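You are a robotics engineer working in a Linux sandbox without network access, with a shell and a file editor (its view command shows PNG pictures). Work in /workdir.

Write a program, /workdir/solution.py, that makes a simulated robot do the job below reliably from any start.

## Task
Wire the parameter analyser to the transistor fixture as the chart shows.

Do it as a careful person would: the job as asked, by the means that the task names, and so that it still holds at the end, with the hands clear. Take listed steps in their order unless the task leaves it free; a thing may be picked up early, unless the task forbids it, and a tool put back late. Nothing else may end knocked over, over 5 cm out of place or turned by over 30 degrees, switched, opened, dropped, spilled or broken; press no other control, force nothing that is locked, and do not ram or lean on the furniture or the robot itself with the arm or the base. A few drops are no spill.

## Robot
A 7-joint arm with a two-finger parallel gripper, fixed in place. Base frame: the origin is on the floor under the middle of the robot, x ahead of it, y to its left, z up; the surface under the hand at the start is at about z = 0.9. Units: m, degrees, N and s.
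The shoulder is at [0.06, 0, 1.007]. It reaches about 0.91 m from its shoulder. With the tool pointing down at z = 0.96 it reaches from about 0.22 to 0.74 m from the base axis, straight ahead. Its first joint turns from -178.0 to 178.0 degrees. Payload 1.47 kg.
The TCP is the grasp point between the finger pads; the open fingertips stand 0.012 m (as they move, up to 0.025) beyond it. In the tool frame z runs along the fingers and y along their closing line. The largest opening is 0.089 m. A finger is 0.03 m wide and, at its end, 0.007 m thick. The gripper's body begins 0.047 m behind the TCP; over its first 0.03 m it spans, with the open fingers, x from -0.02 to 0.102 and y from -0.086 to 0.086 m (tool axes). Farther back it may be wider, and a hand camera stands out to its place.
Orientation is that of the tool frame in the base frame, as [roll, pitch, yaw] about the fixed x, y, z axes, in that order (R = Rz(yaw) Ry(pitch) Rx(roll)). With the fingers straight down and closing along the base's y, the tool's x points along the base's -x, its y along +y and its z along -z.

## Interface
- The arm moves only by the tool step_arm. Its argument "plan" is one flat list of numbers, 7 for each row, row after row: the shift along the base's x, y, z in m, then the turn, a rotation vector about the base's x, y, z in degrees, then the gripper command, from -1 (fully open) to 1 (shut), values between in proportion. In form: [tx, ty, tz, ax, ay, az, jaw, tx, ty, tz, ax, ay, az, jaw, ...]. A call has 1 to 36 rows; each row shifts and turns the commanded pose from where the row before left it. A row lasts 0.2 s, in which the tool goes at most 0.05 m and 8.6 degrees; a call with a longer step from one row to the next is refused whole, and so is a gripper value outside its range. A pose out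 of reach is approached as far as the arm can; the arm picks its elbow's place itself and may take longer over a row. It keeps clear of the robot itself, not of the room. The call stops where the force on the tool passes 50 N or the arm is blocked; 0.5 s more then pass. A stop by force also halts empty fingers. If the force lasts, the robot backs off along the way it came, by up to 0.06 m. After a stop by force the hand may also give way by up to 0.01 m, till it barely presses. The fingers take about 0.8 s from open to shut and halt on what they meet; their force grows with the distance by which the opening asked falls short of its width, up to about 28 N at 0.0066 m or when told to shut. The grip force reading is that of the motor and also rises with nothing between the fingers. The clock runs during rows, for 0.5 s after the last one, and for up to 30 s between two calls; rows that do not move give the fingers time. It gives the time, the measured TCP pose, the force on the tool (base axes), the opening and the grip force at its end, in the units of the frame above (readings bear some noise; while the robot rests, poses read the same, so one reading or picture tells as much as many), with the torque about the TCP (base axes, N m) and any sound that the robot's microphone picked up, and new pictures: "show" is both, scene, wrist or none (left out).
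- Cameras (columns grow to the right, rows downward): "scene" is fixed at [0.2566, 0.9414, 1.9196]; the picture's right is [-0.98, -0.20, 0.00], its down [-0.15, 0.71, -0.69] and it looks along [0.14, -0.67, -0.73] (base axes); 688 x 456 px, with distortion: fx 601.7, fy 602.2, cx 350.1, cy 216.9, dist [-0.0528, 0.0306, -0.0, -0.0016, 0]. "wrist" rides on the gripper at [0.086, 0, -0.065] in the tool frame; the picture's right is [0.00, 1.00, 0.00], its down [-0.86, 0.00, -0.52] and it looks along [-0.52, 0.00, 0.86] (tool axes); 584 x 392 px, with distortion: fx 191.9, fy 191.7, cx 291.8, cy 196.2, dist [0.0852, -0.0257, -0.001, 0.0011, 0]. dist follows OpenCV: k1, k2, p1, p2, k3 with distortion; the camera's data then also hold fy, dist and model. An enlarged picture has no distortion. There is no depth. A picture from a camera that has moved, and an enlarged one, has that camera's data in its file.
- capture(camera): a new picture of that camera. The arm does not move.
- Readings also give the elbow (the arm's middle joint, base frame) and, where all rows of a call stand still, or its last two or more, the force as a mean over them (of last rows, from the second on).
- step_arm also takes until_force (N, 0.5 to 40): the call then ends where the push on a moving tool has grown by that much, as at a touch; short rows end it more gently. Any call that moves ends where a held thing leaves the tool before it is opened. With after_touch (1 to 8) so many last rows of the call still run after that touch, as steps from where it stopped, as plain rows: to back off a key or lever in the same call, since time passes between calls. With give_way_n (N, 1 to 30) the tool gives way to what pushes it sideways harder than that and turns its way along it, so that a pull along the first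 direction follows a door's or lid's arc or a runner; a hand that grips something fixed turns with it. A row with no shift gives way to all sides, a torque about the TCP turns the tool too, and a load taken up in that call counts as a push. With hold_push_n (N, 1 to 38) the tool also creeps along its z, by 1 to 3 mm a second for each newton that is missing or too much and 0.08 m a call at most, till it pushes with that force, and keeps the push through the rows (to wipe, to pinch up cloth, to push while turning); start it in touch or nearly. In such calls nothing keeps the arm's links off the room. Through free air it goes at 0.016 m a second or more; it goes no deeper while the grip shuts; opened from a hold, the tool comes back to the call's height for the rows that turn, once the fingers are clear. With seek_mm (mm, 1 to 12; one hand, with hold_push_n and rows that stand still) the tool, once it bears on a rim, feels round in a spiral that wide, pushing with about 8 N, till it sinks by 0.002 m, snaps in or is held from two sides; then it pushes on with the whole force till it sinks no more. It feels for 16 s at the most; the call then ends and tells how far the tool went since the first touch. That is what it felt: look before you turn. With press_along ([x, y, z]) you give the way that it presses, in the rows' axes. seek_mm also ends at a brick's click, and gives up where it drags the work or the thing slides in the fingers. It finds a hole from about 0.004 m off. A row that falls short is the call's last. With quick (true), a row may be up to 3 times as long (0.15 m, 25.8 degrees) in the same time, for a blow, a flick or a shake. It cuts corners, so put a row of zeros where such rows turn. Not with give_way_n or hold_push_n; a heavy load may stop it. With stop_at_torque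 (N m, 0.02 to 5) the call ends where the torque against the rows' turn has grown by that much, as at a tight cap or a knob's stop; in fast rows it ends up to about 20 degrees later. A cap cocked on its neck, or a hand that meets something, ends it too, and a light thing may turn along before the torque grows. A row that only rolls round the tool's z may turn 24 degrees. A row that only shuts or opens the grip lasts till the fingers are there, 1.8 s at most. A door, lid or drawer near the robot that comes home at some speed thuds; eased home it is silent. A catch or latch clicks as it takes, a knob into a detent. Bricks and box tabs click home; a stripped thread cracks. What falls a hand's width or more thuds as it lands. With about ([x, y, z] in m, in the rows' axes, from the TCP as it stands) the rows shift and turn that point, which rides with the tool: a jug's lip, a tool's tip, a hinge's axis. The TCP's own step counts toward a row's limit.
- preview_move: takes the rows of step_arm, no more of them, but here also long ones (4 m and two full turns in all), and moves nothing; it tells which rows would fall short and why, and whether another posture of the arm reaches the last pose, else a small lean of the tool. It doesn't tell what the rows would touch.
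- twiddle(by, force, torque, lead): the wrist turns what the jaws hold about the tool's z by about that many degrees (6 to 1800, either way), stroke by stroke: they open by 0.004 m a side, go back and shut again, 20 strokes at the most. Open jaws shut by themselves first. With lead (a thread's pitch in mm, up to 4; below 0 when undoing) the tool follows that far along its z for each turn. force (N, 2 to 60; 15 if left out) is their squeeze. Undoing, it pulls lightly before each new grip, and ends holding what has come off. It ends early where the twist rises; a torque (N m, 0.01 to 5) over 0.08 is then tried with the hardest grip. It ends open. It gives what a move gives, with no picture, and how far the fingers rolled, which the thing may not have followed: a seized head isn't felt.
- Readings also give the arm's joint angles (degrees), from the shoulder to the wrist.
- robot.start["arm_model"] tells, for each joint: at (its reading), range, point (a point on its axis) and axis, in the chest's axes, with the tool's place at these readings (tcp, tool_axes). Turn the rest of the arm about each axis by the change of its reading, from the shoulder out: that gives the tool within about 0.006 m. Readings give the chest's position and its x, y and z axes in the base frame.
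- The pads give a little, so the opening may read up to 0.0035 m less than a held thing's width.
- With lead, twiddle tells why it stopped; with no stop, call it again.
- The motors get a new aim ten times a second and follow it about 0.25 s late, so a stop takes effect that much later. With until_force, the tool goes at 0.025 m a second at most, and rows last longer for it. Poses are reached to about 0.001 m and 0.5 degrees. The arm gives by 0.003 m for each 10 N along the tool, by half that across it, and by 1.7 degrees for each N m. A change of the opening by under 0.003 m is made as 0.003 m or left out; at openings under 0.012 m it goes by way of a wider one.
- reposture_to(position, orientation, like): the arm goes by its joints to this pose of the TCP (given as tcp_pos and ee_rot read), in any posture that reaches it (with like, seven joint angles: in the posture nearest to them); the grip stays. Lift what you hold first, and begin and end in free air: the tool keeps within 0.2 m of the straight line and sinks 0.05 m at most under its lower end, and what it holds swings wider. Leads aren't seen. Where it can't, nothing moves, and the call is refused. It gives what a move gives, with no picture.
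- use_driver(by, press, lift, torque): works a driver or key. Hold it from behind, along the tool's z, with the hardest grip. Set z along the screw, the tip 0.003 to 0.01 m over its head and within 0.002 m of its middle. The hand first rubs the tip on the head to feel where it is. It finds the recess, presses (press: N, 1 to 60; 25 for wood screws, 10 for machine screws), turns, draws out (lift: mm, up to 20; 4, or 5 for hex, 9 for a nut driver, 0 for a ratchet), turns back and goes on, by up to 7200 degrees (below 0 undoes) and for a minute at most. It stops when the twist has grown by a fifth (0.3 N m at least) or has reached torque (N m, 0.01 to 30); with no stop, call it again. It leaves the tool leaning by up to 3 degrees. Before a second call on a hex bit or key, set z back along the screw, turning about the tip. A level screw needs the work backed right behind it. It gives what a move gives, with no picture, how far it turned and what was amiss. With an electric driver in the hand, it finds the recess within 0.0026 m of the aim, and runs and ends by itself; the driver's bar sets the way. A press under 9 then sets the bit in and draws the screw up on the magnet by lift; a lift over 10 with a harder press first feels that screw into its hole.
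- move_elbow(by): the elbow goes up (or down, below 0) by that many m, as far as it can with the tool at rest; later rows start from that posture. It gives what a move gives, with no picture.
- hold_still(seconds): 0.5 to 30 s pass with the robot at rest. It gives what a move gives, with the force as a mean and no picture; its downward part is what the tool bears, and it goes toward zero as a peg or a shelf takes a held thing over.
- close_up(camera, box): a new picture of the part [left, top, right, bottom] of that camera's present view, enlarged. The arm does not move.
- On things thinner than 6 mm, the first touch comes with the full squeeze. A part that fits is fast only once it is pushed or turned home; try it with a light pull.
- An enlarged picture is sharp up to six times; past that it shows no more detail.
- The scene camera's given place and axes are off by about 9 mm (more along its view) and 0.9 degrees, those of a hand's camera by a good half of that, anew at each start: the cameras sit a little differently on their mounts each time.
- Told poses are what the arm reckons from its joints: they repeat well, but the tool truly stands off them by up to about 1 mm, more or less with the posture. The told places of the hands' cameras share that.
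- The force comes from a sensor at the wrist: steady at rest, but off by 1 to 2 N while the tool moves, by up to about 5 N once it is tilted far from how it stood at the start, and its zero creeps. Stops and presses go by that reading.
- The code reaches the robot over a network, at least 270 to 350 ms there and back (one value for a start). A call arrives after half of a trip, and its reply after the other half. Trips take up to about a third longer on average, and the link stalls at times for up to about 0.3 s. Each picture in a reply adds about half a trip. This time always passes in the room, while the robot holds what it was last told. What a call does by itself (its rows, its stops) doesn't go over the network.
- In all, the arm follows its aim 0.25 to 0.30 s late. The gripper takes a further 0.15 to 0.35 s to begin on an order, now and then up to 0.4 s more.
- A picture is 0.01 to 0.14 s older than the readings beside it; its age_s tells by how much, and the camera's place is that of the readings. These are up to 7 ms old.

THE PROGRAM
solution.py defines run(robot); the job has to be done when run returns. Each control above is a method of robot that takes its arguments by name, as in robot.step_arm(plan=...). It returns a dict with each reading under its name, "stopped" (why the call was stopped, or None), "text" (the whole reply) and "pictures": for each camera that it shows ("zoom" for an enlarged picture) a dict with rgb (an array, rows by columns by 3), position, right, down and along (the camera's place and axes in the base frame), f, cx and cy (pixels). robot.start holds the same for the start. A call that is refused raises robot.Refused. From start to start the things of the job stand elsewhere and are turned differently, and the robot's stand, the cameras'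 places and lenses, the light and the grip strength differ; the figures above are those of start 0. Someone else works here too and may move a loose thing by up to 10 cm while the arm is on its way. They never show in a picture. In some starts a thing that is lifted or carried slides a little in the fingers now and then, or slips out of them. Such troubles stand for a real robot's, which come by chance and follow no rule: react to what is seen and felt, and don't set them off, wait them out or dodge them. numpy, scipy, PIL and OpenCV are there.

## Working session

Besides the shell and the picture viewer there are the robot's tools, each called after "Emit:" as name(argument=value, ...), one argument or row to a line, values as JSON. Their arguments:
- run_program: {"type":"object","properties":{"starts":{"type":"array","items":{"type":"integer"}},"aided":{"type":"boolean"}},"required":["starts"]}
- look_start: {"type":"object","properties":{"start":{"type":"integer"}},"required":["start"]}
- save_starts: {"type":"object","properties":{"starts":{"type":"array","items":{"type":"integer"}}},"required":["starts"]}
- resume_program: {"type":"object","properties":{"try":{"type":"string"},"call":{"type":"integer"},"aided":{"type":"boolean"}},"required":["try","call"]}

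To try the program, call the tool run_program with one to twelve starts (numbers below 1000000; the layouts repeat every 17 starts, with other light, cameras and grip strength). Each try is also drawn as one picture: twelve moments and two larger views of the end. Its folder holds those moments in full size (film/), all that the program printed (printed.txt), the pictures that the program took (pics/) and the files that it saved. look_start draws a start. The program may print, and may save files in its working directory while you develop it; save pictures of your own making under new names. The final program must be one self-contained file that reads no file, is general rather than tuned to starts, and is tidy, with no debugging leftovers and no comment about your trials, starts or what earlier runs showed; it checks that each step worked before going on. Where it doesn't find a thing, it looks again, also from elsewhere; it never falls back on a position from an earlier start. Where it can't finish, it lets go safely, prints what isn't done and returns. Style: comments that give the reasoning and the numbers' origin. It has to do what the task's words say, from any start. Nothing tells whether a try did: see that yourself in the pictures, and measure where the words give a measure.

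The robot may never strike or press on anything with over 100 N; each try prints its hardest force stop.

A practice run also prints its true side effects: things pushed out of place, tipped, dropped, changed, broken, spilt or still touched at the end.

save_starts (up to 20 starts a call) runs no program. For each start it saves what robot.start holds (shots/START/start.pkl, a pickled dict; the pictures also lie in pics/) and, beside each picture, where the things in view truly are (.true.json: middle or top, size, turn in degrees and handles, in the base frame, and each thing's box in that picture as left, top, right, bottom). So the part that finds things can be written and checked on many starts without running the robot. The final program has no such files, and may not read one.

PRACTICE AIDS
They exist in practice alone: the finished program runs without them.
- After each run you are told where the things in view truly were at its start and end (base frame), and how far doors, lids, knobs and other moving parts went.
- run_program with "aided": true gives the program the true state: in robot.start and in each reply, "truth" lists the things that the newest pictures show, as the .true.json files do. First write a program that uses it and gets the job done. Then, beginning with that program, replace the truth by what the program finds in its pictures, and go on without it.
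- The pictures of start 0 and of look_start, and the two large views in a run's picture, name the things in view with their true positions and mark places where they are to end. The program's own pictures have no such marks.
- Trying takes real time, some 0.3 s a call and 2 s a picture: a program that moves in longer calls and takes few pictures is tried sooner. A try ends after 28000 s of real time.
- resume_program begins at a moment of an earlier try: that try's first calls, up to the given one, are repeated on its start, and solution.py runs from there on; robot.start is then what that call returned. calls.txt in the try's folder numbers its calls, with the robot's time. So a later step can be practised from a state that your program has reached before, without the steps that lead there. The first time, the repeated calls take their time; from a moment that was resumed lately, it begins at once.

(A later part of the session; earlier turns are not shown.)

```bash
cd /workdir && cat src/c_boxes.py src/d_bench.py src/e_plugs.py
```

```text
# ---------------------------------------------------------------- the two boxes

# Sizes of the apparatus, measured from pictures: seven sockets in a row on each box's top.
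SOCKETS = 7
PITCH = 0.038
SOCKET_RADIUS = 0.0083
BOX_HALF_WIDTH, BOX_FRONT, BOX_BACK = 0.148, 0.049, 0.098
ANALYSER_HEIGHT, FIXTURE_HEIGHT = 0.070, 0.055
PORTRAIT_CELL = 0.0005


class Box:
    """pose: the middle socket's x, y, z, the azimuth of the box's back, and the row's slope."""

    def __init__(self, name, height, pose):
        self.name, self.height, self.pose = name, height, np.array(pose, float)
        self.portrait = None
        self.plugged = {}

    @property
    def centre(self):
        return self.pose[:3]

    @property
    def azimuth(self):
        return self.pose[3]

    def point(self, back, left, pose=None):
        """A point of the top, given from the middle socket."""
        pose = self.pose if pose is None else pose
        back, left = np.asarray(back)[..., None], np.asarray(left)[..., None]
        return pose[:3] + back * heading(pose[3]) + left * (heading(pose[3] + 90) + pose[4] * UP)

    def socket(self, index, pose=None):
        """Sockets count from the left as the robot sees them."""
        return self.point(0.0, (SOCKETS // 2 - np.asarray(index)) * PITCH, pose)

    def local(self, points):
        """Back, left and height over the top."""
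        axes = np.column_stack([heading(self.azimuth), heading(self.azimuth + 90), UP])
        return (points - self.centre) @ axes

    def outside(self, points):
        """Level distance from the box's outline, below 0 within it."""
        local = self.local(points)
        along = np.maximum(local[..., 0] - BOX_BACK, -BOX_FRONT - local[..., 0])
        across = np.abs(local[..., 1]) - BOX_HALF_WIDTH
        return np.where((along > 0) & (across > 0), np.hypot(along, across), np.maximum(along, across))

    def corners(self):
        return self.point(np.array([-BOX_FRONT, -BOX_FRONT, BOX_BACK, BOX_BACK]),
                          np.array([1, -1, -1, 1]) * BOX_HALF_WIDTH)

    def grey(self, colours):
        """The lettering is black on the analyser and white on the fixture; coloured leads fade from this."""
        return colours.max(-1) if self.name == "analyser" else colours.min(-1)

    def top_grid(self, pose, margin, cell):
        """The top without its rounded edge, in whole cells of all the sizes in use, plus a margin."""
        return level_grid(self.point(0.024, 0.0, pose), pose[3], 0.072 + margin, 0.144 + margin, cell)

    def match(self, view, cell, reach, turns):
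        """The pose, within reach and these turns, at which a view best shows the portrait's lettering."""
        def lettering(colours):
            grey = self.grey(colours)
            return cv2.GaussianBlur(grey, (0, 0), 0.7) - cv2.GaussianBlur(grey, (0, 0), 0.008 / cell)

        size = self.top_grid(self.pose, 0.0, cell).shape[1::-1]
        template = lettering(cv2.resize(self.portrait, size, interpolation=cv2.INTER_AREA))
        # Only the lettering's own places count, so that plugs and cords on the top do little harm.
        mask = ndimage.maximum_filter(np.abs(template) > 0.4 * np.abs(template).max(), int(0.006 / cell) + 1)
        fits = []
        for angle in turns:
            grid = self.top_grid(self.pose + [0, 0, 0, angle, 0], reach, cell)
            row, column, score = peak(correlate(lettering(view.sample(grid)[0]), template, mask))
            fits.append((*grid_point(grid, row + size[1] // 2, column + size[0] // 2), self.azimuth + angle, score))
        fits = np.array(fits)
        best, _, score = peak(fits[:, 4:])
        x, y, z, azimuth = (np.interp(best, np.arange(len(fits)), fits[:, k]) for k in range(4))
        return np.r_[[x, y, z] - 0.024 * heading(azimuth), azimuth, self.pose[4]], score


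def socket_scores(colours, cell):
    """How much each cell of a level patch looks like the middle of a socket's dark disc."""
    reach = int(round(1.5 * SOCKET_RADIUS / cell))
    radius = cell * np.hypot(*np.mgrid[-reach:reach + 1, -reach:reach + 1])
    template = np.clip((radius - SOCKET_RADIUS) / max(cell, 0.0005), -1, 1)
    # The middle is left out: the hole's bright rim lies there.
    mask = (radius > 0.5 * SOCKET_RADIUS) & (radius < 1.5 * SOCKET_RADIUS)
    return np.pad(correlate(colours.max(-1), template, mask), reach)


def spot_socket(view, guess, reach):
    """The socket within reach of the guess, on the level of the guess, and how well it matches."""
    half = reach + 1.5 * SOCKET_RADIUS
    grid = level_grid(guess, 0, half, half, 0.0004)
    colours, seen = view.sample(grid)
    if not seen.all():
        return guess, 0.0
    row, column, score = peak(socket_scores(colours, 0.0004))
    return grid_point(grid, row, column), score


def find_socket_rows(view, level):
    """Rows of seven evenly spaced discs: (end to end sockets, mean colour of the top) each."""
    cell = 0.0012
    grid = level_grid(np.r_[view.place[:2], level], 0, 0.55, 0.55, cell)
    colours, seen = view.sample(grid)
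    score = socket_scores(colours, cell) * seen
    spots = np.argwhere((score == ndimage.maximum_filter(score, 11)) & (score > 0.55))
    lenient = ndimage.maximum_filter(score, 3)
    found = []
    for first in spots:
        span = np.linalg.norm(spots - first, axis=1) * cell / (PITCH * (SOCKETS - 1))
        for last in spots[np.abs(span - 1) < 0.12]:
            cells = np.rint(np.linspace(first, last, SOCKETS)).astype(int)
            scores = np.sort(lenient[tuple(cells.T)])
            # Glare or a cord may spoil one socket of the row.
            if scores[1] > 0.5:
                found.append((scores.mean(), cells))
    rows = []
    for _, cells in sorted(found, key=lambda item: -item[0]):
        points = grid[tuple(cells.T)]
        if all(np.linalg.norm(points[3] - other[3]) > 5 * PITCH for other, _ in rows):
            between = (cells[1:] + cells[:-1]) // 2
            rows.append((points, np.median(colours[tuple(between.T)], axis=0)))
    return rows[:2]


def boxes_in(view, table):
    """The analyser and the fixture as one picture from above places them, or None."""
    rows = find_socket_rows(view, table + (ANALYSER_HEIGHT + FIXTURE_HEIGHT) / 2)
    if len(rows) < 2:
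        return None
    # The fixture is the blue box, the analyser the pale one.
    rows.sort(key=lambda row: row[1][2] / row[1].sum())
    boxes = []
    for (points, _), name, height in zip(rows, ("analyser", "fixture"), (ANALYSER_HEIGHT, FIXTURE_HEIGHT)):
        along = points[-1] - points[0]
        # The known length of the row gives its distance from the camera.
        centre = view.place + (points.mean(0) - view.place) * PITCH * (SOCKETS - 1) / np.linalg.norm(along)
        back = np.cross(UP, along)
        boxes.append(Box(name, height, [*centre, azimuth_of(back * np.sign(back @ centre)), 0.0]))
    return boxes


def sightings_in(view, boxes, reach):
    """(picture, box number, socket number, pixel) of the bare sockets that a view shows well."""
    found = []
    for number, box in enumerate(boxes):
        for index in range(SOCKETS):
            point, score = spot_socket(view, box.socket(index), reach)
            if score > 0.8:
                found.append((view.picture, number, index, view.project(point)))
    return found


def adjust(sightings, boxes, mount, free_mount):
    """Fit the boxes' poses, and the camera's mount if asked, to the sightings; gives the mount."""
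    groups = {}
    for picture, number, index, pixel in sightings:
        groups.setdefault((id(picture), number), (picture, number, []))[2].append((index, *pixel))
    groups = [(picture, number, np.array(rows)) for picture, number, rows in groups.values()]
    start = np.r_[mount, boxes[0].pose, boxes[1].pose]
    # Loose priors, so that whatever the sightings leave open stays as it was. The mount is told
    # to about 5 mm and half a degree.
    spread = np.r_[np.repeat([0.005, 0.01], 3) * (1 if free_mount else 1e-4), [0.1, 0.1, 0.01, 20, 0.02] * 2]

    def errors(change):
        values = start + change * spread
        parts = [change]
        for picture, number, rows in groups:
            view = View(picture, values[:6])
            points = boxes[number].socket(rows[:, 0], values[6 + 5 * number:11 + 5 * number])
            # In units of a milliradian, which is about what a sighting is good to.
            parts.append(((view.project(points) - rows[:, 1:]) / view.focal * 1000).ravel())
        return np.concatenate(parts)

    values = start + least_squares(errors, np.zeros(16), loss="soft_l1", f_scale=2.0).x * spread
    boxes[0].pose, boxes[1].pose = values[6:11], values[11:16]
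    return values[:6]


# ---------------------------------------------------------------- the bench

NOMINAL_TABLE = 0.9
# The hand camera sees the whole bench from here: distance from the base axis, height over the table.
OVERVIEW_REACH, OVERVIEW_HEIGHT = 0.42, 0.46
# The elbow-up posture with a straight wrist, apart from the first joint.
EASY_POSTURE = [-30, 0, 100, 0, 80, 0]
# A plug in its socket, with the first bend of its cord.
STANDING_HEIGHT = 0.05


class Bench:
    """What is known of the work place."""

    def __init__(self, arm):
        self.arm = arm
        self.chain = Chain(arm.robot.start)
        self.table = NOMINAL_TABLE
        self.azimuth = 0.0
        self.boxes = []

    @property
    def ahead(self):
        return heading(self.azimuth)

    @property
    def left(self):
        return heading(self.azimuth + 90)

    def high_pose(self, azimuth, aside=0.0):
        place = self.ahead * OVERVIEW_REACH + self.left * aside + UP * (self.table + OVERVIEW_HEIGHT)
        return camera_pose(place, azimuth, 0)

    def go_over(self):
        """Take the hand to where it overlooks the bench."""
        pose = self.high_pose(self.azimuth)
        if not self.arm.reposture(*pose, [self.azimuth, *EASY_POSTURE]):
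            self.arm.move(pose)

    def face(self, point, azimuth, tilt, distance):
        """Aim the hand camera at a point."""
        self.arm.move(camera_pose(point - distance * lean(azimuth, tilt)[:, 2], azimuth, tilt))

    def hidden(self, view, points):
        """Which of these points the view can't see for the fingers or the boxes."""
        solids = [view.tcp + block_points(block, 1.0) @ view.tool_axes.T
                  for block in hand_blocks(self.arm.width)[:11]]
        if points[0, 0, 2] < self.table + 0.03:
            solids += [np.vstack([box.corners(), box.corners() - UP * box.height]) for box in self.boxes]
            solids += [box.socket(index) + block_points((-0.009, 0.009, -0.009, 0.009, 0, STANDING_HEIGHT), 1.0)
                       for box in self.boxes for index in box.plugged]
        # Outlines are drawn in an ideal camera, where edges stay straight.
        size, focal = 1400, 350.0

        def ideal(places):
            local = (places - view.place) @ view.axes
            return local[..., :2] / np.maximum(local[..., 2:], 0.005) * focal + size / 2

        cover = np.zeros((size, size), np.uint8)
        for solid in solids:
            cv2.fillConvexPoly(cover, cv2.convexHull(np.int32(np.rint(ideal(solid)))), 1)
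        pixels = np.float32(ideal(points))
        return cv2.remap(cv2.dilate(cover, np.ones((3, 3))), pixels[..., 0], pixels[..., 1], cv2.INTER_NEAREST) > 0

    def survey(self):
        """Find the boxes, then fit them and the camera's mount to views from several sides."""
        arm = self.arm
        # Shut fingers hide the least.
        arm.grip(0.012)
        for self.azimuth in (0, 45, -45, 90, -90, 20, -20):
            self.go_over()
            view = arm.look()
            self.boxes = boxes_in(view, self.table)
            if self.boxes:
                break
        else:
            raise Trouble("the analyser and the fixture were not found")
        self.azimuth = azimuth_of(sum(heading(box.azimuth) for box in self.boxes))
        sightings = sightings_in(view, self.boxes, 0.005)
        analyser, fixture = self.boxes
        portraits = []
        # Turning the hand about two different axes tells the camera's offset from the boxes' places.
        for box, swing, tilt in ((analyser, 0, 0), (analyser, 70, 20), (analyser, 150, -55),
                                 (fixture, 0, 0), (fixture, -70, 20), (fixture, -150, -55)):
            self.face(box.point(-0.02, 0.0), self.azimuth + swing, tilt, 0.26)
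            view = arm.look_at(box.corners() if tilt == 0 else box.socket([-0.7, SOCKETS - 0.3]))
            sightings += sightings_in(view, self.boxes, 0.010)
            arm.mount = adjust(sightings, self.boxes, arm.mount, True)
            if tilt == 0:
                portraits.append(view.picture)
            elif tilt < 0:
                self.go_over()
        for box, picture in zip(self.boxes, portraits):
            box.portrait = View(picture, arm.mount).sample(box.top_grid(box.pose, 0.0, PORTRAIT_CELL))[0]
        # The sockets' discs stand half a millimetre proud of the tops.
        self.table = min(box.centre[2] - box.height for box in self.boxes) - 0.0005
        log('mount', arm.mount.tolist()); log('boxes', [x.pose.tolist() for x in self.boxes], 'table', self.table, 'az', self.azimuth)

    def follow_boxes(self, view):
        """Boxes are loose. Measure anew any that this view shows out of place; True if there was one."""
        moved = False
        for box in self.boxes:
            pose, score = box.match(view, 0.002, 0.006, [-1, 0, 1])
            if score > 0.4 and np.linalg.norm(pose[:2] - box.pose[:2]) < 0.0015 and abs(pose[3] - box.pose[3]) < 0.7:
                continue
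            far_pose, far_score = box.match(view, 0.003, 0.12, np.arange(-36, 37, 3))
            self.measure(box, far_pose if far_score > score + 0.05 else pose)
            moved = True
        return moved

    def measure(self, box, guess):
        """Measure a box from close above, where it stands within 1 cm and 3 degrees of the guess."""
        known, box.pose = box.pose, guess
        self.face(box.point(-0.02, 0.0), self.azimuth, 0, 0.28)
        view = self.arm.look_at(box.corners())
        box.pose, score = box.match(view, 0.001, 0.01, np.arange(-3, 3.1, 0.5))
        if score < 0.45:
            box.pose = known
            raise Trouble(f"the {box.name} was not found again")
        adjust(sightings_in(view, self.boxes, 0.005), self.boxes, self.arm.mount, False)
        log('measured', box.name, box.pose, score)


# ---------------------------------------------------------------- finding plugs

# A plug along its pin, from its middle: the relief's end, the body's two ends, the pin's tip.
RELIEF_END, BODY_REAR, BODY_FRONT, PIN_TIP = -0.026, -0.0155, 0.0135, 0.028
PLUG_WIDTH, CORD_WIDTH = 0.013, 0.0036
# Hues (degrees) of the insulation, with the grey table as white, and how far each may stray.
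HUES = {"red": (2, 13), "orange": (25, 13), "yellow": (52, 16), "green": (137, 35), "blue": (212, 25)}
COLOURS = (*HUES, "black", "white")


class Plug:
    """A plug that lies flat: its middle, the azimuth of its pin, and how well it matched."""

    def __init__(self, colour, centre, azimuth, score):
        self.colour, self.centre, self.azimuth, self.score = colour, centre, azimuth, score

    def point(self, along):
        return self.centre + along * heading(self.azimuth)

    def top(self):
        """Points of its upper side, for keeping the fingers off it."""
        across = heading(self.azimuth + 90) * PLUG_WIDTH / 2
        body = [self.point(along) + side * across for along in np.linspace(BODY_REAR, BODY_FRONT, 7) for side in (-1, 0, 1)]
        ends = [self.point(along) for along in (RELIEF_END, -0.021, 0.02, PIN_TIP)]
        return np.vstack([np.array(body) + UP * PLUG_WIDTH / 2, np.array(ends) + UP * 0.003])


def hue_and_chroma(tone):
    """These two stay as they are under a white highlight."""
    x = tone[..., 0] - (tone[..., 1] + tone[..., 2]) / 2
    y = (tone[..., 1] - tone[..., 2]) * np.sqrt(3) / 2
    return np.degrees(np.arctan2(y, x)), np.hypot(x, y)


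def ramp(values, zero_at, one_at):
    return np.clip((values - zero_at) / (one_at - zero_at), 0, 1)


class Patch:
    """A level patch as seen from above, pieced from views; tone is the colour over the table's."""

    def __init__(self, views, grid, hidden):
        self.grid = grid
        self.cell = float(np.linalg.norm(grid[0, 1] - grid[0, 0]))
        self.azimuth = azimuth_of(grid[0, 0] - grid[1, 0])
        self.tone = np.ones(grid.shape, np.float32)
        self.seen = np.zeros(grid.shape[:2], bool)
        for view in views:
            colours, seen = view.sample(grid)
            seen &= ~hidden(view, grid)
            if seen.sum() > 100:
                # Each picture has its own exposure. The table is most of its lighter half.
                light = colours[seen & (colours.sum(-1) >= np.median(colours[seen].sum(-1)))]
                self.tone[seen] = colours[seen] / np.percentile(light, 30, axis=0)
                self.seen |= seen
        # The table's own shading and glare: a median over 5 cm, more than any plug covers.
        coarse = cv2.resize(self.tone, None, fx=self.cell / 0.004, fy=self.cell / 0.004, interpolation=cv2.INTER_AREA)
        coarse = cv2.medianBlur(np.uint8(np.clip(coarse * 150, 0, 255)), 13)
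        self.ground = cv2.resize(np.float32(coarse) / 150, grid.shape[1::-1], interpolation=cv2.INTER_LINEAR)

    def paint(self, colour):
        """How much each cell has this colour: 1 on a lead, 0 on the table."""
        tone = cv2.GaussianBlur(self.tone, (0, 0), max(0.0005 / self.cell, 0.5))
        hue, chroma = hue_and_chroma(tone)
        saturation = chroma / tone.max(-1).clip(0.45)
        grey = ramp(saturation, 0.3, 0.18)
        if colour in HUES:
            middle, spread = HUES[colour]
            amount = ramp(np.abs(wrap(hue - middle)), spread, 0.6 * spread) * ramp(saturation, 0.15, 0.38)
        elif colour == "black":
            amount = grey * ramp(tone.mean(-1) / self.ground.mean(-1).clip(0.6), 0.78, 0.55)
        else:
            # White is only a seventh lighter than the table and a little warmer; the shadow
            # round it counts against the surroundings and so helps.
            step = tone - self.ground
            amount = grey * np.clip((step.mean(-1) + step[..., 0] - step[..., 2] - 0.04) / 0.18, -0.1, 1)
        return np.float32(amount * self.seen)

    def anything(self):
        """How much each cell is covered by a lead of whatever colour."""
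        return np.max([self.paint(colour) for colour in COLOURS], axis=0)


def plug_filter(cell, angle, blur):
    """Weights that sum to about 1 on a plug's paint; angle is the pin's, from the patch's top."""
    reach = int(0.044 / cell)
    down, right = cell * np.mgrid[-reach:reach + 1, -reach:reach + 1]
    c, s = np.cos(np.radians(angle)), np.sin(np.radians(angle))
    along, aside = -down * c - right * s, np.abs(down * s - right * c)
    half = PLUG_WIDTH / 2

    def zone(rear, front, inner, outer):
        inside = np.minimum(np.minimum(along - rear, front - along), np.minimum(aside - inner, outer - aside))
        weights = np.clip(inside / cell + 0.5, 0, 1)
        return weights / weights.sum()

    body = zone(BODY_REAR, BODY_FRONT, -1, half) * 0.75
    # The relief and the cord share the body's colour and the pin doesn't: that tells the ends apart.
    cord = zone(RELIEF_END - 0.012, BODY_REAR, -1, 0.0025) * 0.25
    flanks = zone(BODY_REAR, BODY_FRONT, half + blur, half + blur + 0.004) * 0.7
    nose = zone(BODY_FRONT + blur, BODY_FRONT + blur + 0.008, -1, half) * 0.25
    shoulders = zone(BODY_REAR - blur - 0.008, BODY_REAR - blur, 0.0045, half + 0.003) * 0.2
    return np.float32(body + cord - flanks - nose - shoulders)


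def find_plugs(patch, colour, blur, least=0.42):
    """The plugs of this colour in a patch, best first. blur is the doubt about their outline."""
    paint = patch.paint(colour)
    best, angles = np.full(paint.shape, -1.0), np.zeros(paint.shape)
    for angle in range(0, 360, 10):
        score = cv2.filter2D(paint, -1, plug_filter(patch.cell, angle, blur), borderType=cv2.BORDER_CONSTANT)
        angles[score > best] = angle
        best = np.maximum(best, score)
    # A real plug lies on the light table, unlike a key of the keyboard.
    best *= ramp(patch.ground.mean(-1), 0.5, 0.65)
    # It also has a cord, unlike a stripe of floor tape. Gaps where other cords cross are bridged.
    pieces, _ = ndimage.label(ndimage.maximum_filter(paint > 0.3, 2 * int(0.003 / patch.cell) + 1), np.ones((3, 3)))
    tops = np.argwhere((best == ndimage.maximum_filter(best, int(0.025 / patch.cell))) & (best > least))
    plugs = []
    margin, slack = int(0.044 / patch.cell), int(np.ceil(0.003 / patch.cell))
    padded = np.pad(paint, margin + slack)
    for row, column in tops:
        window = padded[row:row + 2 * (margin + slack) + 1, column:column + 2 * (margin + slack) + 1]
        fits = [(peak(cv2.matchTemplate(window, plug_filter(patch.cell, angle, blur), cv2.TM_CCORR)), angle)
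                for angle in angles[row, column] + np.arange(-9, 9.1, 1.5)]
        (down, right, _), angle = max(fits, key=lambda fit: fit[0][2])
        centre = grid_point(patch.grid, row + down - slack, column + right - slack)
        extent = np.linalg.norm(patch.grid[pieces == pieces[row, column]] - centre, axis=1).max()
        score = best[row, column] * (1.0 if extent > 0.05 else 0.8)
        plugs.append(Plug(colour, centre, wrap(patch.azimuth + angle), float(score)))
    return sorted(plugs, key=lambda plug: -plug.score)


def find_cord(patch, colour):
    """Points on the middle line of this colour's cord where it runs fairly straight, and its azimuths."""
    paint = patch.paint(colour)
    half_width = cv2.distanceTransform(np.uint8(paint > 0.45), cv2.DIST_L2, 5) * patch.cell
    smooth = cv2.GaussianBlur(paint, (0, 0), 0.001 / patch.cell)
    # Squared, the gradients on a cord's two flanks agree; their mean gives its direction.
    square = (cv2.Sobel(smooth, -1, 1, 0) + 1j * cv2.Sobel(smooth, -1, 0, 1)) ** 2
    mean = ndimage.gaussian_filter(square, 0.006 / patch.cell)
    straight = np.abs(mean) > 0.8 * ndimage.gaussian_filter(np.abs(square), 0.006 / patch.cell)
    widest = ndimage.maximum_filter(half_width, 2 * int(0.003 / patch.cell) + 1)
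    middle = straight & (half_width > 0.001) & (half_width > widest - 0.5 * patch.cell) & (widest < 0.0032)
    # Short pieces are glints or grain.
    pieces, count = ndimage.label(ndimage.maximum_filter(middle, 2 * int(0.003 / patch.cell) + 1), np.ones((3, 3)))
    spans = [0.0] + [np.hypot(a.stop - a.start, b.stop - b.start) * patch.cell for a, b in ndimage.find_objects(pieces)]
    middle &= np.array(spans)[pieces] > 0.03
    return patch.grid[middle], patch.azimuth - np.degrees(np.angle(mean[middle])) / 2
```

```bash
cd /workdir && cat src/f_handle.py src/g_wire.py
```

```text
# ---------------------------------------------------------------- handling leads on the table

# The hand takes a lying plug leaning this far toward its pin. Turned by a right angle, it then
# leans 40 degrees the other way with the pin down, and the cord leaves freely beside the fingers.
PICK_TILT = 50
# The finger corner that is lowest in that lean, and the place along the plug where it goes.
FINGER_CORNER, CORNER_ALONG = np.array([-0.015, 0.0, 0.024]), -0.010
# What the opening reads with a plug gripped squarely, with one gripped anyhow, and with a cord.
SQUARE_HOLD, ANY_HOLD, CORD_HOLD = (0.0115, 0.0142), (0.010, 0.03), (0.0012, 0.0045)


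class Grasp:
    """A way to take what lies at a point of the table: the hand leans by tilt toward the azimuth,
    is rolled about that direction, and sets its lowest corner down this far along from the point."""

    def __init__(self, point, azimuth, tilt=PICK_TILT, roll=0, opening=0.022, along=CORNER_ALONG):
        self.point, self.azimuth, self.tilt, self.roll = point, azimuth, tilt, roll
        self.opening, self.along = opening, along

    def pose(self, height=0.0, point=None, swing=0.0):
        """The tool's pose at this height over the grasp, or over another point and swung round."""
        way = heading(self.azimuth + swing)
        axes = turn(way, self.roll) @ lean(self.azimuth + swing, self.tilt)
        # Rolled, one finger's outer edge meets the table first.
        height += (self.opening / 2 + 0.007) * abs(np.sin(np.radians(self.roll)))
        return (self.point if point is None else point) + self.along * way + UP * height - axes @ FINGER_CORNER, axes

    def meets(self, points, margin=0.0015):
        """Which of these points lie in the fingers or between them."""
        place, axes = self.pose()
        x, y, z = np.abs((points - place) @ axes[:, 0]), np.abs((points - place) @ axes[:, 1]), (points - place) @ axes[:, 2]
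        return np.any([(x < wide + margin) & (y < outer + margin) & (z < end + margin)
                       for _, wide, _, outer, _, end in hand_blocks(self.opening)[:2]], axis=0)


class Handler(Bench):
    """Finds leads on the table, takes them up and lays them down."""

    def __init__(self, arm):
        super().__init__(arm)
        self.map = None
        self.bad_places = []

    def on_table(self, point):
        return np.r_[point[:2], self.table]

    def room(self, points):
        """Level distance from the nearer box."""
        return np.min([box.outside(points) for box in self.boxes], axis=0)

    def clearance(self, pose, opening):
        """How far the hand in this pose keeps from the boxes and the plugs that stand in them."""
        points = pose[0] + np.vstack([block_points(block, 0.01) for block in hand_blocks(opening)]) @ pose[1].T
        gaps = []
        for box in self.boxes:
            over = box.local(points)[:, 2]
            gaps.append(np.maximum(box.outside(points), over).min())
            for index in box.plugged:
                aside = np.linalg.norm((points - box.socket(index))[:, :2], axis=1)
                gaps.append(np.maximum(aside - 0.009, over - STANDING_HEIGHT).min())
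        return min(gaps)

    def can_go(self, *poses):
        return self.chain.strain(self.arm.joints, poses, self.table) < 1

    def stage(self, *poses):
        """Take, high over the bench, the posture from which these poses go best; True if there is one."""
        start = self.high_pose(azimuth_of(poses[0][1][:, 0]))
        strain, joints = self.chain.best_posture([start, *poses], self.table)
        log('strain', strain)
        return strain < 1 and self.arm.reposture(*start, joints)

    def withdraw(self):
        """Let go and lift the hand clear of everything."""
        arm = self.arm
        if arm.opening == 0.0:
            arm.grip(arm.width + 0.011)
        arm.shift(UP * max(self.table + 0.24 - arm.place[2], 0.0))

    def persist(self, step, attempts):
        """Repeat a step until it goes through; True if it did."""
        for _ in range(attempts):
            try:
                step()
                return True
            except Trouble as trouble:
                log('TROUBLE', trouble)
                self.withdraw()
        return False

    # -------- looking

    def overlook(self, side, aside=0.0):
        """From above: check the boxes, and map the table with a sharper picture of one side."""
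        self.arm.opening = 0.012
        self.go_over()
        self.arm.move(self.high_pose(self.azimuth, aside))
        view = self.arm.look()
        if self.follow_boxes(view):
            self.arm.move(self.high_pose(self.azimuth, aside))
            view = self.arm.look()
        level = UP * (self.table + PLUG_WIDTH / 2)
        half = [self.ahead * ahead + self.left * left * side + level for ahead in (0.24, 0.72) for left in (-0.1, 0.58)]
        grid = level_grid(self.ahead * 0.5 + level, self.azimuth, 0.32, 0.62, 0.0015)
        self.map = Patch([view, self.arm.look_at(half)], grid, self.hidden)

    def look_down(self, point, azimuth, half, then=()):
        """The table round a point from close above, in a posture that suits the poses to come; or None."""
        point = self.on_table(point) + UP * 0.008
        for toward, tilt, after in ((azimuth, 0, then), (azimuth, 0, ()), (self.azimuth, 0, ()), (self.azimuth, 25, ())):
            pose = camera_pose(point - max(0.21, 2.2 * half) * lean(toward, tilt)[:, 2], toward, tilt)
            if self.clearance(pose, 0.012) > 0.015 and self.stage(pose, *after) and self.arm.move(pose):
                grid = level_grid(point, toward, half, 1.45 * half, half / 120)
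                return Patch([self.arm.look_at(grid[::len(grid) - 1, ::grid.shape[1] - 1])], grid, self.hidden)
        return None

    def locate(self, colour, side, then=lambda plug: ()):
        """A lying plug of this colour, by choice on this side, seen from close by, and its neighbours."""
        for look, aside in ((side, 0.0), (-side, 0.0), (side, 0.2 * side), (-side, -0.2 * side)):
            self.overlook(look, aside)
            plugs = [plug for plug in find_plugs(self.map, colour, 0.002) if plug.score > 0.53 and self.room(plug.centre) < 0.45]
            log('rough', [(p.centre, round(p.azimuth, 1), round(p.score, 2)) for p in plugs[:4]])
            # A stretch of cord scores about 0.5 and a plug over 0.7.
            for rough in sorted(plugs, key=lambda plug: -min(plug.score, 0.75) - 0.15 * side * (plug.centre @ self.left))[:3]:
                patch = self.look_down(rough.centre, rough.azimuth, 0.06, then(rough))
                found = find_plugs(patch, colour, 0.0007, 0.62) if patch else []
                log('close', [(p.centre, round(p.azimuth, 1), round(p.score, 2)) for p in found[:2]])
                if found:
                    others = [plug for other in COLOURS for plug in find_plugs(patch, other, 0.0007, 0.62)
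                              if np.linalg.norm(plug.centre - found[0].centre) > 0.008]
                    log('others', [(p.colour, p.centre, round(p.azimuth, 1), round(p.score, 2)) for p in others])
                    return found[0], others
                self.withdraw()
        raise Trouble(f"no loose {colour} plug was found")

    # -------- taking

    def feasible(self, grasp, others, then=()):
        tops = [np.c_[plug.top()[:, :2], np.minimum(plug.top()[:, 2], self.table + PLUG_WIDTH)] for plug in others]
        return (self.clearance(grasp.pose(), grasp.opening) > 0.005 and not any(grasp.meets(top).any() for top in tops)
                and self.can_go(grasp.pose(0.07), grasp.pose(), *then))

    def plug_grasps(self, plug, firm):
        """Grasps of a plug, best first. One that lies skew to the fingers squares itself as they shut.
        A firm grasp is good for plugging in; the others hold less, but do to move the plug."""
        skews = (0, 10, -10, 20, -20, 30, -30)
        choices = (product([0], [PICK_TILT], [0], skews) if firm
                   else product((0, 180), (PICK_TILT, 30, 15, 0), (0, 10, -10, 15, -15, 20, -20), skews))
        for flip, tilt, roll, skew in sorted(choices, key=lambda c: c[0] / 180 - c[1] / 60 + abs(c[2]) / 4 + abs(c[3]) / 10):
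            for opening in (0.022, 0.019):
                yield Grasp(self.on_table(plug.centre), plug.azimuth + flip + skew, tilt, roll, opening + 0.0004 * abs(skew))

    def cord_grasp(self, colour, near, allowed=lambda points: True):
        """A pinch of this colour's cord, as near to a point as there is room for the fingers."""
        self.go_over()
        patch = self.look_down(near, self.azimuth, 0.11)
        if not patch:
            raise Trouble(f"the {colour} cord is out of reach")
        points, azimuths = find_cord(patch, colour)
        own = patch.paint(colour) > 0.2
        foreign = patch.grid[(patch.anything() > 0.6) & ~ndimage.maximum_filter(own, 5)]
        choices = []
        for point, azimuth in list(zip(points[allowed(points) & (self.room(points) > 0.02)], azimuths[allowed(points) & (self.room(points) > 0.02)]))[::6]:
            for flip in (0, 180):
                grasp = Grasp(self.on_table(point), azimuth + flip, 0, 0, 0.013, FINGER_CORNER[0])
                # Another cord under the fingertips would hold them off the table.
                clutter = grasp.meets(foreign).sum() * patch.cell ** 2 if len(foreign) else 0.0
                failed = sum(np.linalg.norm(point - place) < 0.02 for place in self.bad_places)
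                choices.append((np.linalg.norm((point - near)[:2]) + min(clutter, 4e-5) * 3000 + 0.1 * failed
                                + abs(wrap(grasp.azimuth - self.azimuth)) * 1e-4, grasp))
        for cost, grasp in sorted(choices, key=lambda choice: choice[0]):
            if self.feasible(grasp, []):
                log('cord grasp', grasp.point, grasp.azimuth, 'cost', cost, len(choices))
                return grasp
        raise Trouble(f"there is no room to pinch the {colour} cord")

    def take(self, grasp, hold):
        """Feel for the table, shut the fingers and check the opening; gives the view at that moment."""
        arm = self.arm
        log('take', grasp.point, 'az', round(grasp.azimuth), 'tilt', grasp.tilt, 'roll', grasp.roll, 'open', grasp.opening)
        arm.opening = grasp.opening
        if arm.move(grasp.pose(0.07), grasp.pose(0.022)):
            arm.move(grasp.pose(-0.005), step=0.003, until_force=3)
        landed = (arm.tcp - grasp.pose()[0])[2]
        log('landed', round(landed * 1000, 1))
        # On a neighbouring cord the fingers still reach the plug; on a plug they don't.
        if landed < 0.007:
            arm.shift(UP * 0.0007)
            arm.grip(0.0, show="wrist")
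            if arm.width > hold[1] and landed < 0.003 and hold is not CORD_HOLD:
                # A cord that lies close beside the plug came along: grip over it.
                arm.grip(grasp.opening)
                arm.shift(UP * CORD_WIDTH)
                arm.grip(0.0, show="wrist")
            log('width', arm.width)
            if hold[0] < arm.width < hold[1]:
                return View(arm.reply["pictures"]["wrist"], arm.mount)
        self.bad_places.append(grasp.point)
        raise Trouble("the fingers did not get hold of the lead")

    def carry(self, *poses, step=0.025):
        """Move with a lead in the fingers."""
        if not self.arm.move(*poses, step=step) or self.arm.width < CORD_HOLD[0]:
            raise Trouble("the lead slipped out" if self.arm.width < CORD_HOLD[0] else "the arm was stopped")

    def lay_down(self, grasp, point, swing=0.0):
        """Set the held lead down at a point, or short of it where its cord comes taut."""
        arm = self.arm
        over, down = grasp.pose(0.03, point, swing), grasp.pose(-0.003, point, swing)
        if not arm.move(over, step=0.005, until_force=6):
            log('taut', arm.force)
            arm.shift((arm.place - over[0]) / max(np.linalg.norm(arm.place - over[0]), 0.01) * [0.01, 0.01, 0])
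        arm.shift(UP * (down[0] - arm.place)[2], step=0.004, until_force=2.5)
        self.withdraw()

    # -------- making room

    def free_place(self, plug, azimuth, room):
        """The least cluttered place for a plug nearby, this far from the boxes, toward its cord's side."""
        grid, cell = self.map.grid, self.map.cell
        down, right = cell * np.mgrid[-30:31, -30:31]
        c, s = np.cos(np.radians(azimuth - self.map.azimuth)), np.sin(np.radians(azimuth - self.map.azimuth))
        window = np.float32((np.abs(down * c + right * s) < 0.035) & (np.abs(down * s - right * c) < 0.02))
        cover = np.maximum(self.map.anything(), 0.3 * ~self.map.seen)
        clutter = cv2.filter2D(np.float32(cover), -1, window / window.sum())
        way = self.on_table(plug.centre) - grid * [1, 1, 0] - UP * self.table
        distance = np.linalg.norm(way, axis=-1)
        # The table is known to lie in front of the boxes; going toward the cord keeps that slack.
        in_front = np.any([(np.abs(box.local(grid)[..., 1]) < BOX_HALF_WIDTH + 0.04) & (box.local(grid)[..., 0] < 0)
                           for box in self.boxes], axis=0)
        allowed = in_front & (self.room(grid) > room) & (self.room(grid) < 0.25) & (distance > 0.04)
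        cost = 3 * clutter + distance + (way @ heading(plug.azimuth) < 0.35 * distance) * 0.15 + 10 * ~allowed
        return self.on_table(grid[np.unravel_index(np.argmin(cost), cost.shape)])

    def relocate(self, plug, others, room=0.1):
        """Move a plug to where the hand can take it firmly: by its body, or else by its cord."""
        # With the pin toward the robot the hand would have to lean in from beyond its reach.
        relative = wrap(plug.azimuth - self.azimuth)
        swing = np.clip(relative, -95, 95) - relative
        place = self.free_place(plug, plug.azimuth + swing, room)
        failures = sum(np.linalg.norm(self.on_table(plug.centre) - bad) < 0.012 for bad in self.bad_places)
        log('relocate to', place, 'swing', swing, 'failures', failures)
        for grasp in self.plug_grasps(plug, False) if failures % 2 == 0 else ():
            if self.feasible(grasp, others, [grasp.pose(0.03, place, swing)]):
                self.take(grasp, ANY_HOLD)
                self.carry(grasp.pose(0.006), grasp.pose(0.025, grasp.point + 0.2 * (place - grasp.point), 0.2 * swing), step=0.01)
                return self.lay_down(grasp, place, swing)
        self.withdraw()
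        self.bad_places.append(self.on_table(plug.centre))
        grasp = self.cord_grasp(plug.colour, plug.point(-0.06), lambda points: np.linalg.norm(points - plug.centre, axis=1) > 0.045)
        self.take(grasp, CORD_HOLD)
        self.carry(grasp.pose(0.03))
        # The plug trails behind the pinch, so go on past the place by that much.
        way = (place - grasp.point) / np.linalg.norm(place - grasp.point)
        end = place + way * min(np.linalg.norm(grasp.point - plug.centre), 0.06)
        self.lay_down(grasp, end if 0.07 < self.room(end) < 0.27 else place)


# ---------------------------------------------------------------- plugging in

# Where the pin's tip stands in the tool frame after a firm grasp, and how deep it goes when seated.
USUAL_TIP, SEATED_DEPTH = np.array([0.0125, 0.0, 0.0495]), 0.0135
# The place between the pads that holds a plug's middle.
PAD_MIDDLE = np.array([0.0, 0.0, 0.017])
# A plug that runs true clicks home at 10 to 19 N. From about 34 N it slides in the fingers, and the
# bent arm would drive them onto the box; so a plug that resists is gripped anew, not forced.
PUSH_LIMITS = (19, 22, 26)
# The arm yields about half a millimetre for each newton; a little less is safe to correct by.
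YIELD = np.array([0.00025, 0.00025, 0.00045])


class Wirer(Handler):
    """Takes plugs to their sockets."""

    def route(self, box, index, azimuth, tip):
        """Poses that bring a plug, taken at this azimuth, from the front to just over its socket."""
        # Twenty degrees off square keep the last joint off its stop.
        axes = lean(box.azimuth + (160 if wrap(azimuth - self.azimuth) > 0 else -160), PICK_TILT - 90)
        over = box.socket(index) - axes @ tip
        return [(over + UP * 0.07 - heading(box.azimuth) * 0.12, axes), (over + UP * 0.07, axes), (over + UP * 0.025, axes)]

    def push(self, zero, limit, blind):
        """Push down step by step: 'seated', 'missed' (the pin bears on the top) or 'stuck'."""
        arm = self.arm
        arm.heard, square = "", arm.axes
        arm.shift(-UP * 0.022, step=0.003, until_force=2)
        touch, record, result = arm.tcp[2], [], "stuck"
        for _ in range(16):
            # The arm bends under the push. Following the side force and undoing the turn keep the pin square.
            bent = Rotation.from_matrix(square @ arm.tool_axes.T).as_rotvec(degrees=True)
            arm.send([np.r_[(arm.force - zero) * YIELD * [1, 1, 0] - UP * 0.0025, 0.8 * bent]])
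            force, sunk = (arm.force - zero)[2], touch - arm.tcp[2]
            record.append(f"{sunk * 1000:.1f}:{force:.1f}({np.hypot(*(arm.force - zero)[:2]):.0f},{np.linalg.norm(bent):.1f})")
            # In its socket the pin sinks over 4 mm before the force reaches 10 N.
            if "snap" in arm.heard or (blind and force > 10 and sunk < 0.0025):
                result = "seated" if "snap" in arm.heard else "missed"
                break
            if force > limit or sunk > SEATED_DEPTH + 0.006 or arm.width < SQUARE_HOLD[0]:
                break
        log('push', result, 'touch', round(touch, 4), *record)
        # Take the strain out of the arm, short of pulling at the plug.
        for _ in range(1 if result == "missed" else 2):
            arm.move((arm.place + (arm.force - zero - UP * 2) * YIELD, square), step=0.01)
        return result

    def probe(self, start, axes, along):
        """Feel for the socket. Between the pads the plug can be out of place only along the hand."""
        for offset in (0, 0.003, -0.003, 0.006, -0.006, 0.009, -0.009):
            self.carry((start + along * offset, axes))
            zero = self.arm.force
            result = self.push(zero, PUSH_LIMITS[0], True)
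            if result != "missed":
                break
            self.carry((start + along * offset, axes))
        return result, zero

    def insert(self, grasp, tip, box, index):
        """Seat the held plug in its socket and leave it there; if it won't go, lay it back."""
        arm = self.arm
        route = self.route(box, index, grasp.azimuth, tip)
        self.carry(grasp.pose(0.04), *route[:2])
        socket, axes = box.socket(index), arm.axes
        result = "blocked"
        # A touch on the way down means that another lead has come along.
        if arm.move((route[2][0] - UP * 0.011, axes), step=0.005, until_force=5) and arm.width < SQUARE_HOLD[1]:
            view = arm.look_at([socket + step * heading(box.azimuth + way) + UP * height
                                for step, height in ((0.032, 0), (0, 0.045)) for way in range(0, 360, 90)])
            seen, score = spot_socket(view, socket, 0.004)
            across = axes[:, 1]
            along = np.cross(across, UP)
            along *= np.sign(along @ heading(box.azimuth))
            log('hover score', round(score, 2), 'off', round((seen - socket) @ along * 1000, 1), round((seen - socket) @ across * 1000, 1))
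            # This slanting view is exact across the hand only, and a cord may hang in it.
            socket = socket + across * ((seen - socket) @ across) * (score > 0.7)
            start = arm.place + socket + UP * 0.008 - view.tcp - view.tool_axes @ tip
            result, zero = self.probe(start, axes, along)
            for limit in PUSH_LIMITS[1:]:
                if result == "stuck" and arm.width > SQUARE_HOLD[0]:
                    # Let go, the plug stands up straight in its socket.
                    arm.look_at(socket + UP * np.array([[-0.008], [0.05]]))
                    arm.grip(0.021)
                    arm.move((socket - UP * (SEATED_DEPTH - 0.005) - axes @ USUAL_TIP, axes), step=0.005)
                    arm.grip(0.0)
                    result = self.push(zero, limit, False)
        if result == "seated":
            arm.grip(0.024)
            arm.move((arm.place - axes[:, 2] * 0.05, axes), (arm.place - axes[:, 2] * 0.11 + UP * 0.09, axes))
            return
        arm.look_at(socket + UP * np.array([[-0.008], [0.05]]))
        if result == "stuck":
            self.stir(socket, axes, box)
        self.carry(route[2], step=0.005)
        self.carry(route[1], route[0], grasp.pose(0.05))
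        self.lay_down(grasp, grasp.point)
        raise Trouble(f"the plug did not go into the {box.name}: {result}")

    def stir(self, socket, axes, box):
        """A cord over the socket keeps a plug from seating: brush it away with the pin, both ways."""
        over = socket + UP * 0.003 - axes @ USUAL_TIP
        self.carry((over, axes), step=0.005)
        for way in (0.022, -0.035):
            self.arm.move((over + heading(box.azimuth) * way, axes), step=0.005, until_force=4)

    def connect(self, colour, box, index):
        """One attempt to get one of this lead's plugs into a socket, or at least nearer to that."""
        def onward(grasp):
            return [grasp.pose(0.04), *self.route(box, index, grasp.azimuth, USUAL_TIP)]

        def foreseen(plug):
            grasp = next(self.plug_grasps(plug, True))
            return [grasp.pose(), *onward(grasp)]

        plug, others = self.locate(colour, 1 if box is self.boxes[0] else -1, foreseen)
        tried = any(np.linalg.norm(self.on_table(plug.centre) - place) < 0.012 for place in self.bad_places)
        grasp = next((g for g in self.plug_grasps(plug, True) if not tried and self.feasible(g, others, onward(g))), None)
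        if not grasp:
            return self.relocate(plug, others)
        view = self.take(grasp, SQUARE_HOLD)
        tip = grasp.point + PIN_TIP * heading(grasp.azimuth) + UP * PLUG_WIDTH / 2
        tip = (tip - view.tcp) @ view.tool_axes * [1, 0, 1]
        log('tip', tip * 1000)
        self.insert(grasp, tip, box, index)
        box.plugged[index] = colour

    def wire(self, ends):
        """Make these connections (colour, box, socket); one that resists waits for the next round."""
        for _ in range(3):
            for colour, box, index in ends:
                for _ in range(6):
                    if index in box.plugged:
                        break
                    log('=====', colour, box.name, index)
                    try:
                        self.connect(colour, box, index)
                    except Trouble as trouble:
                        log('TROUBLE', trouble)
                        self.withdraw()
```

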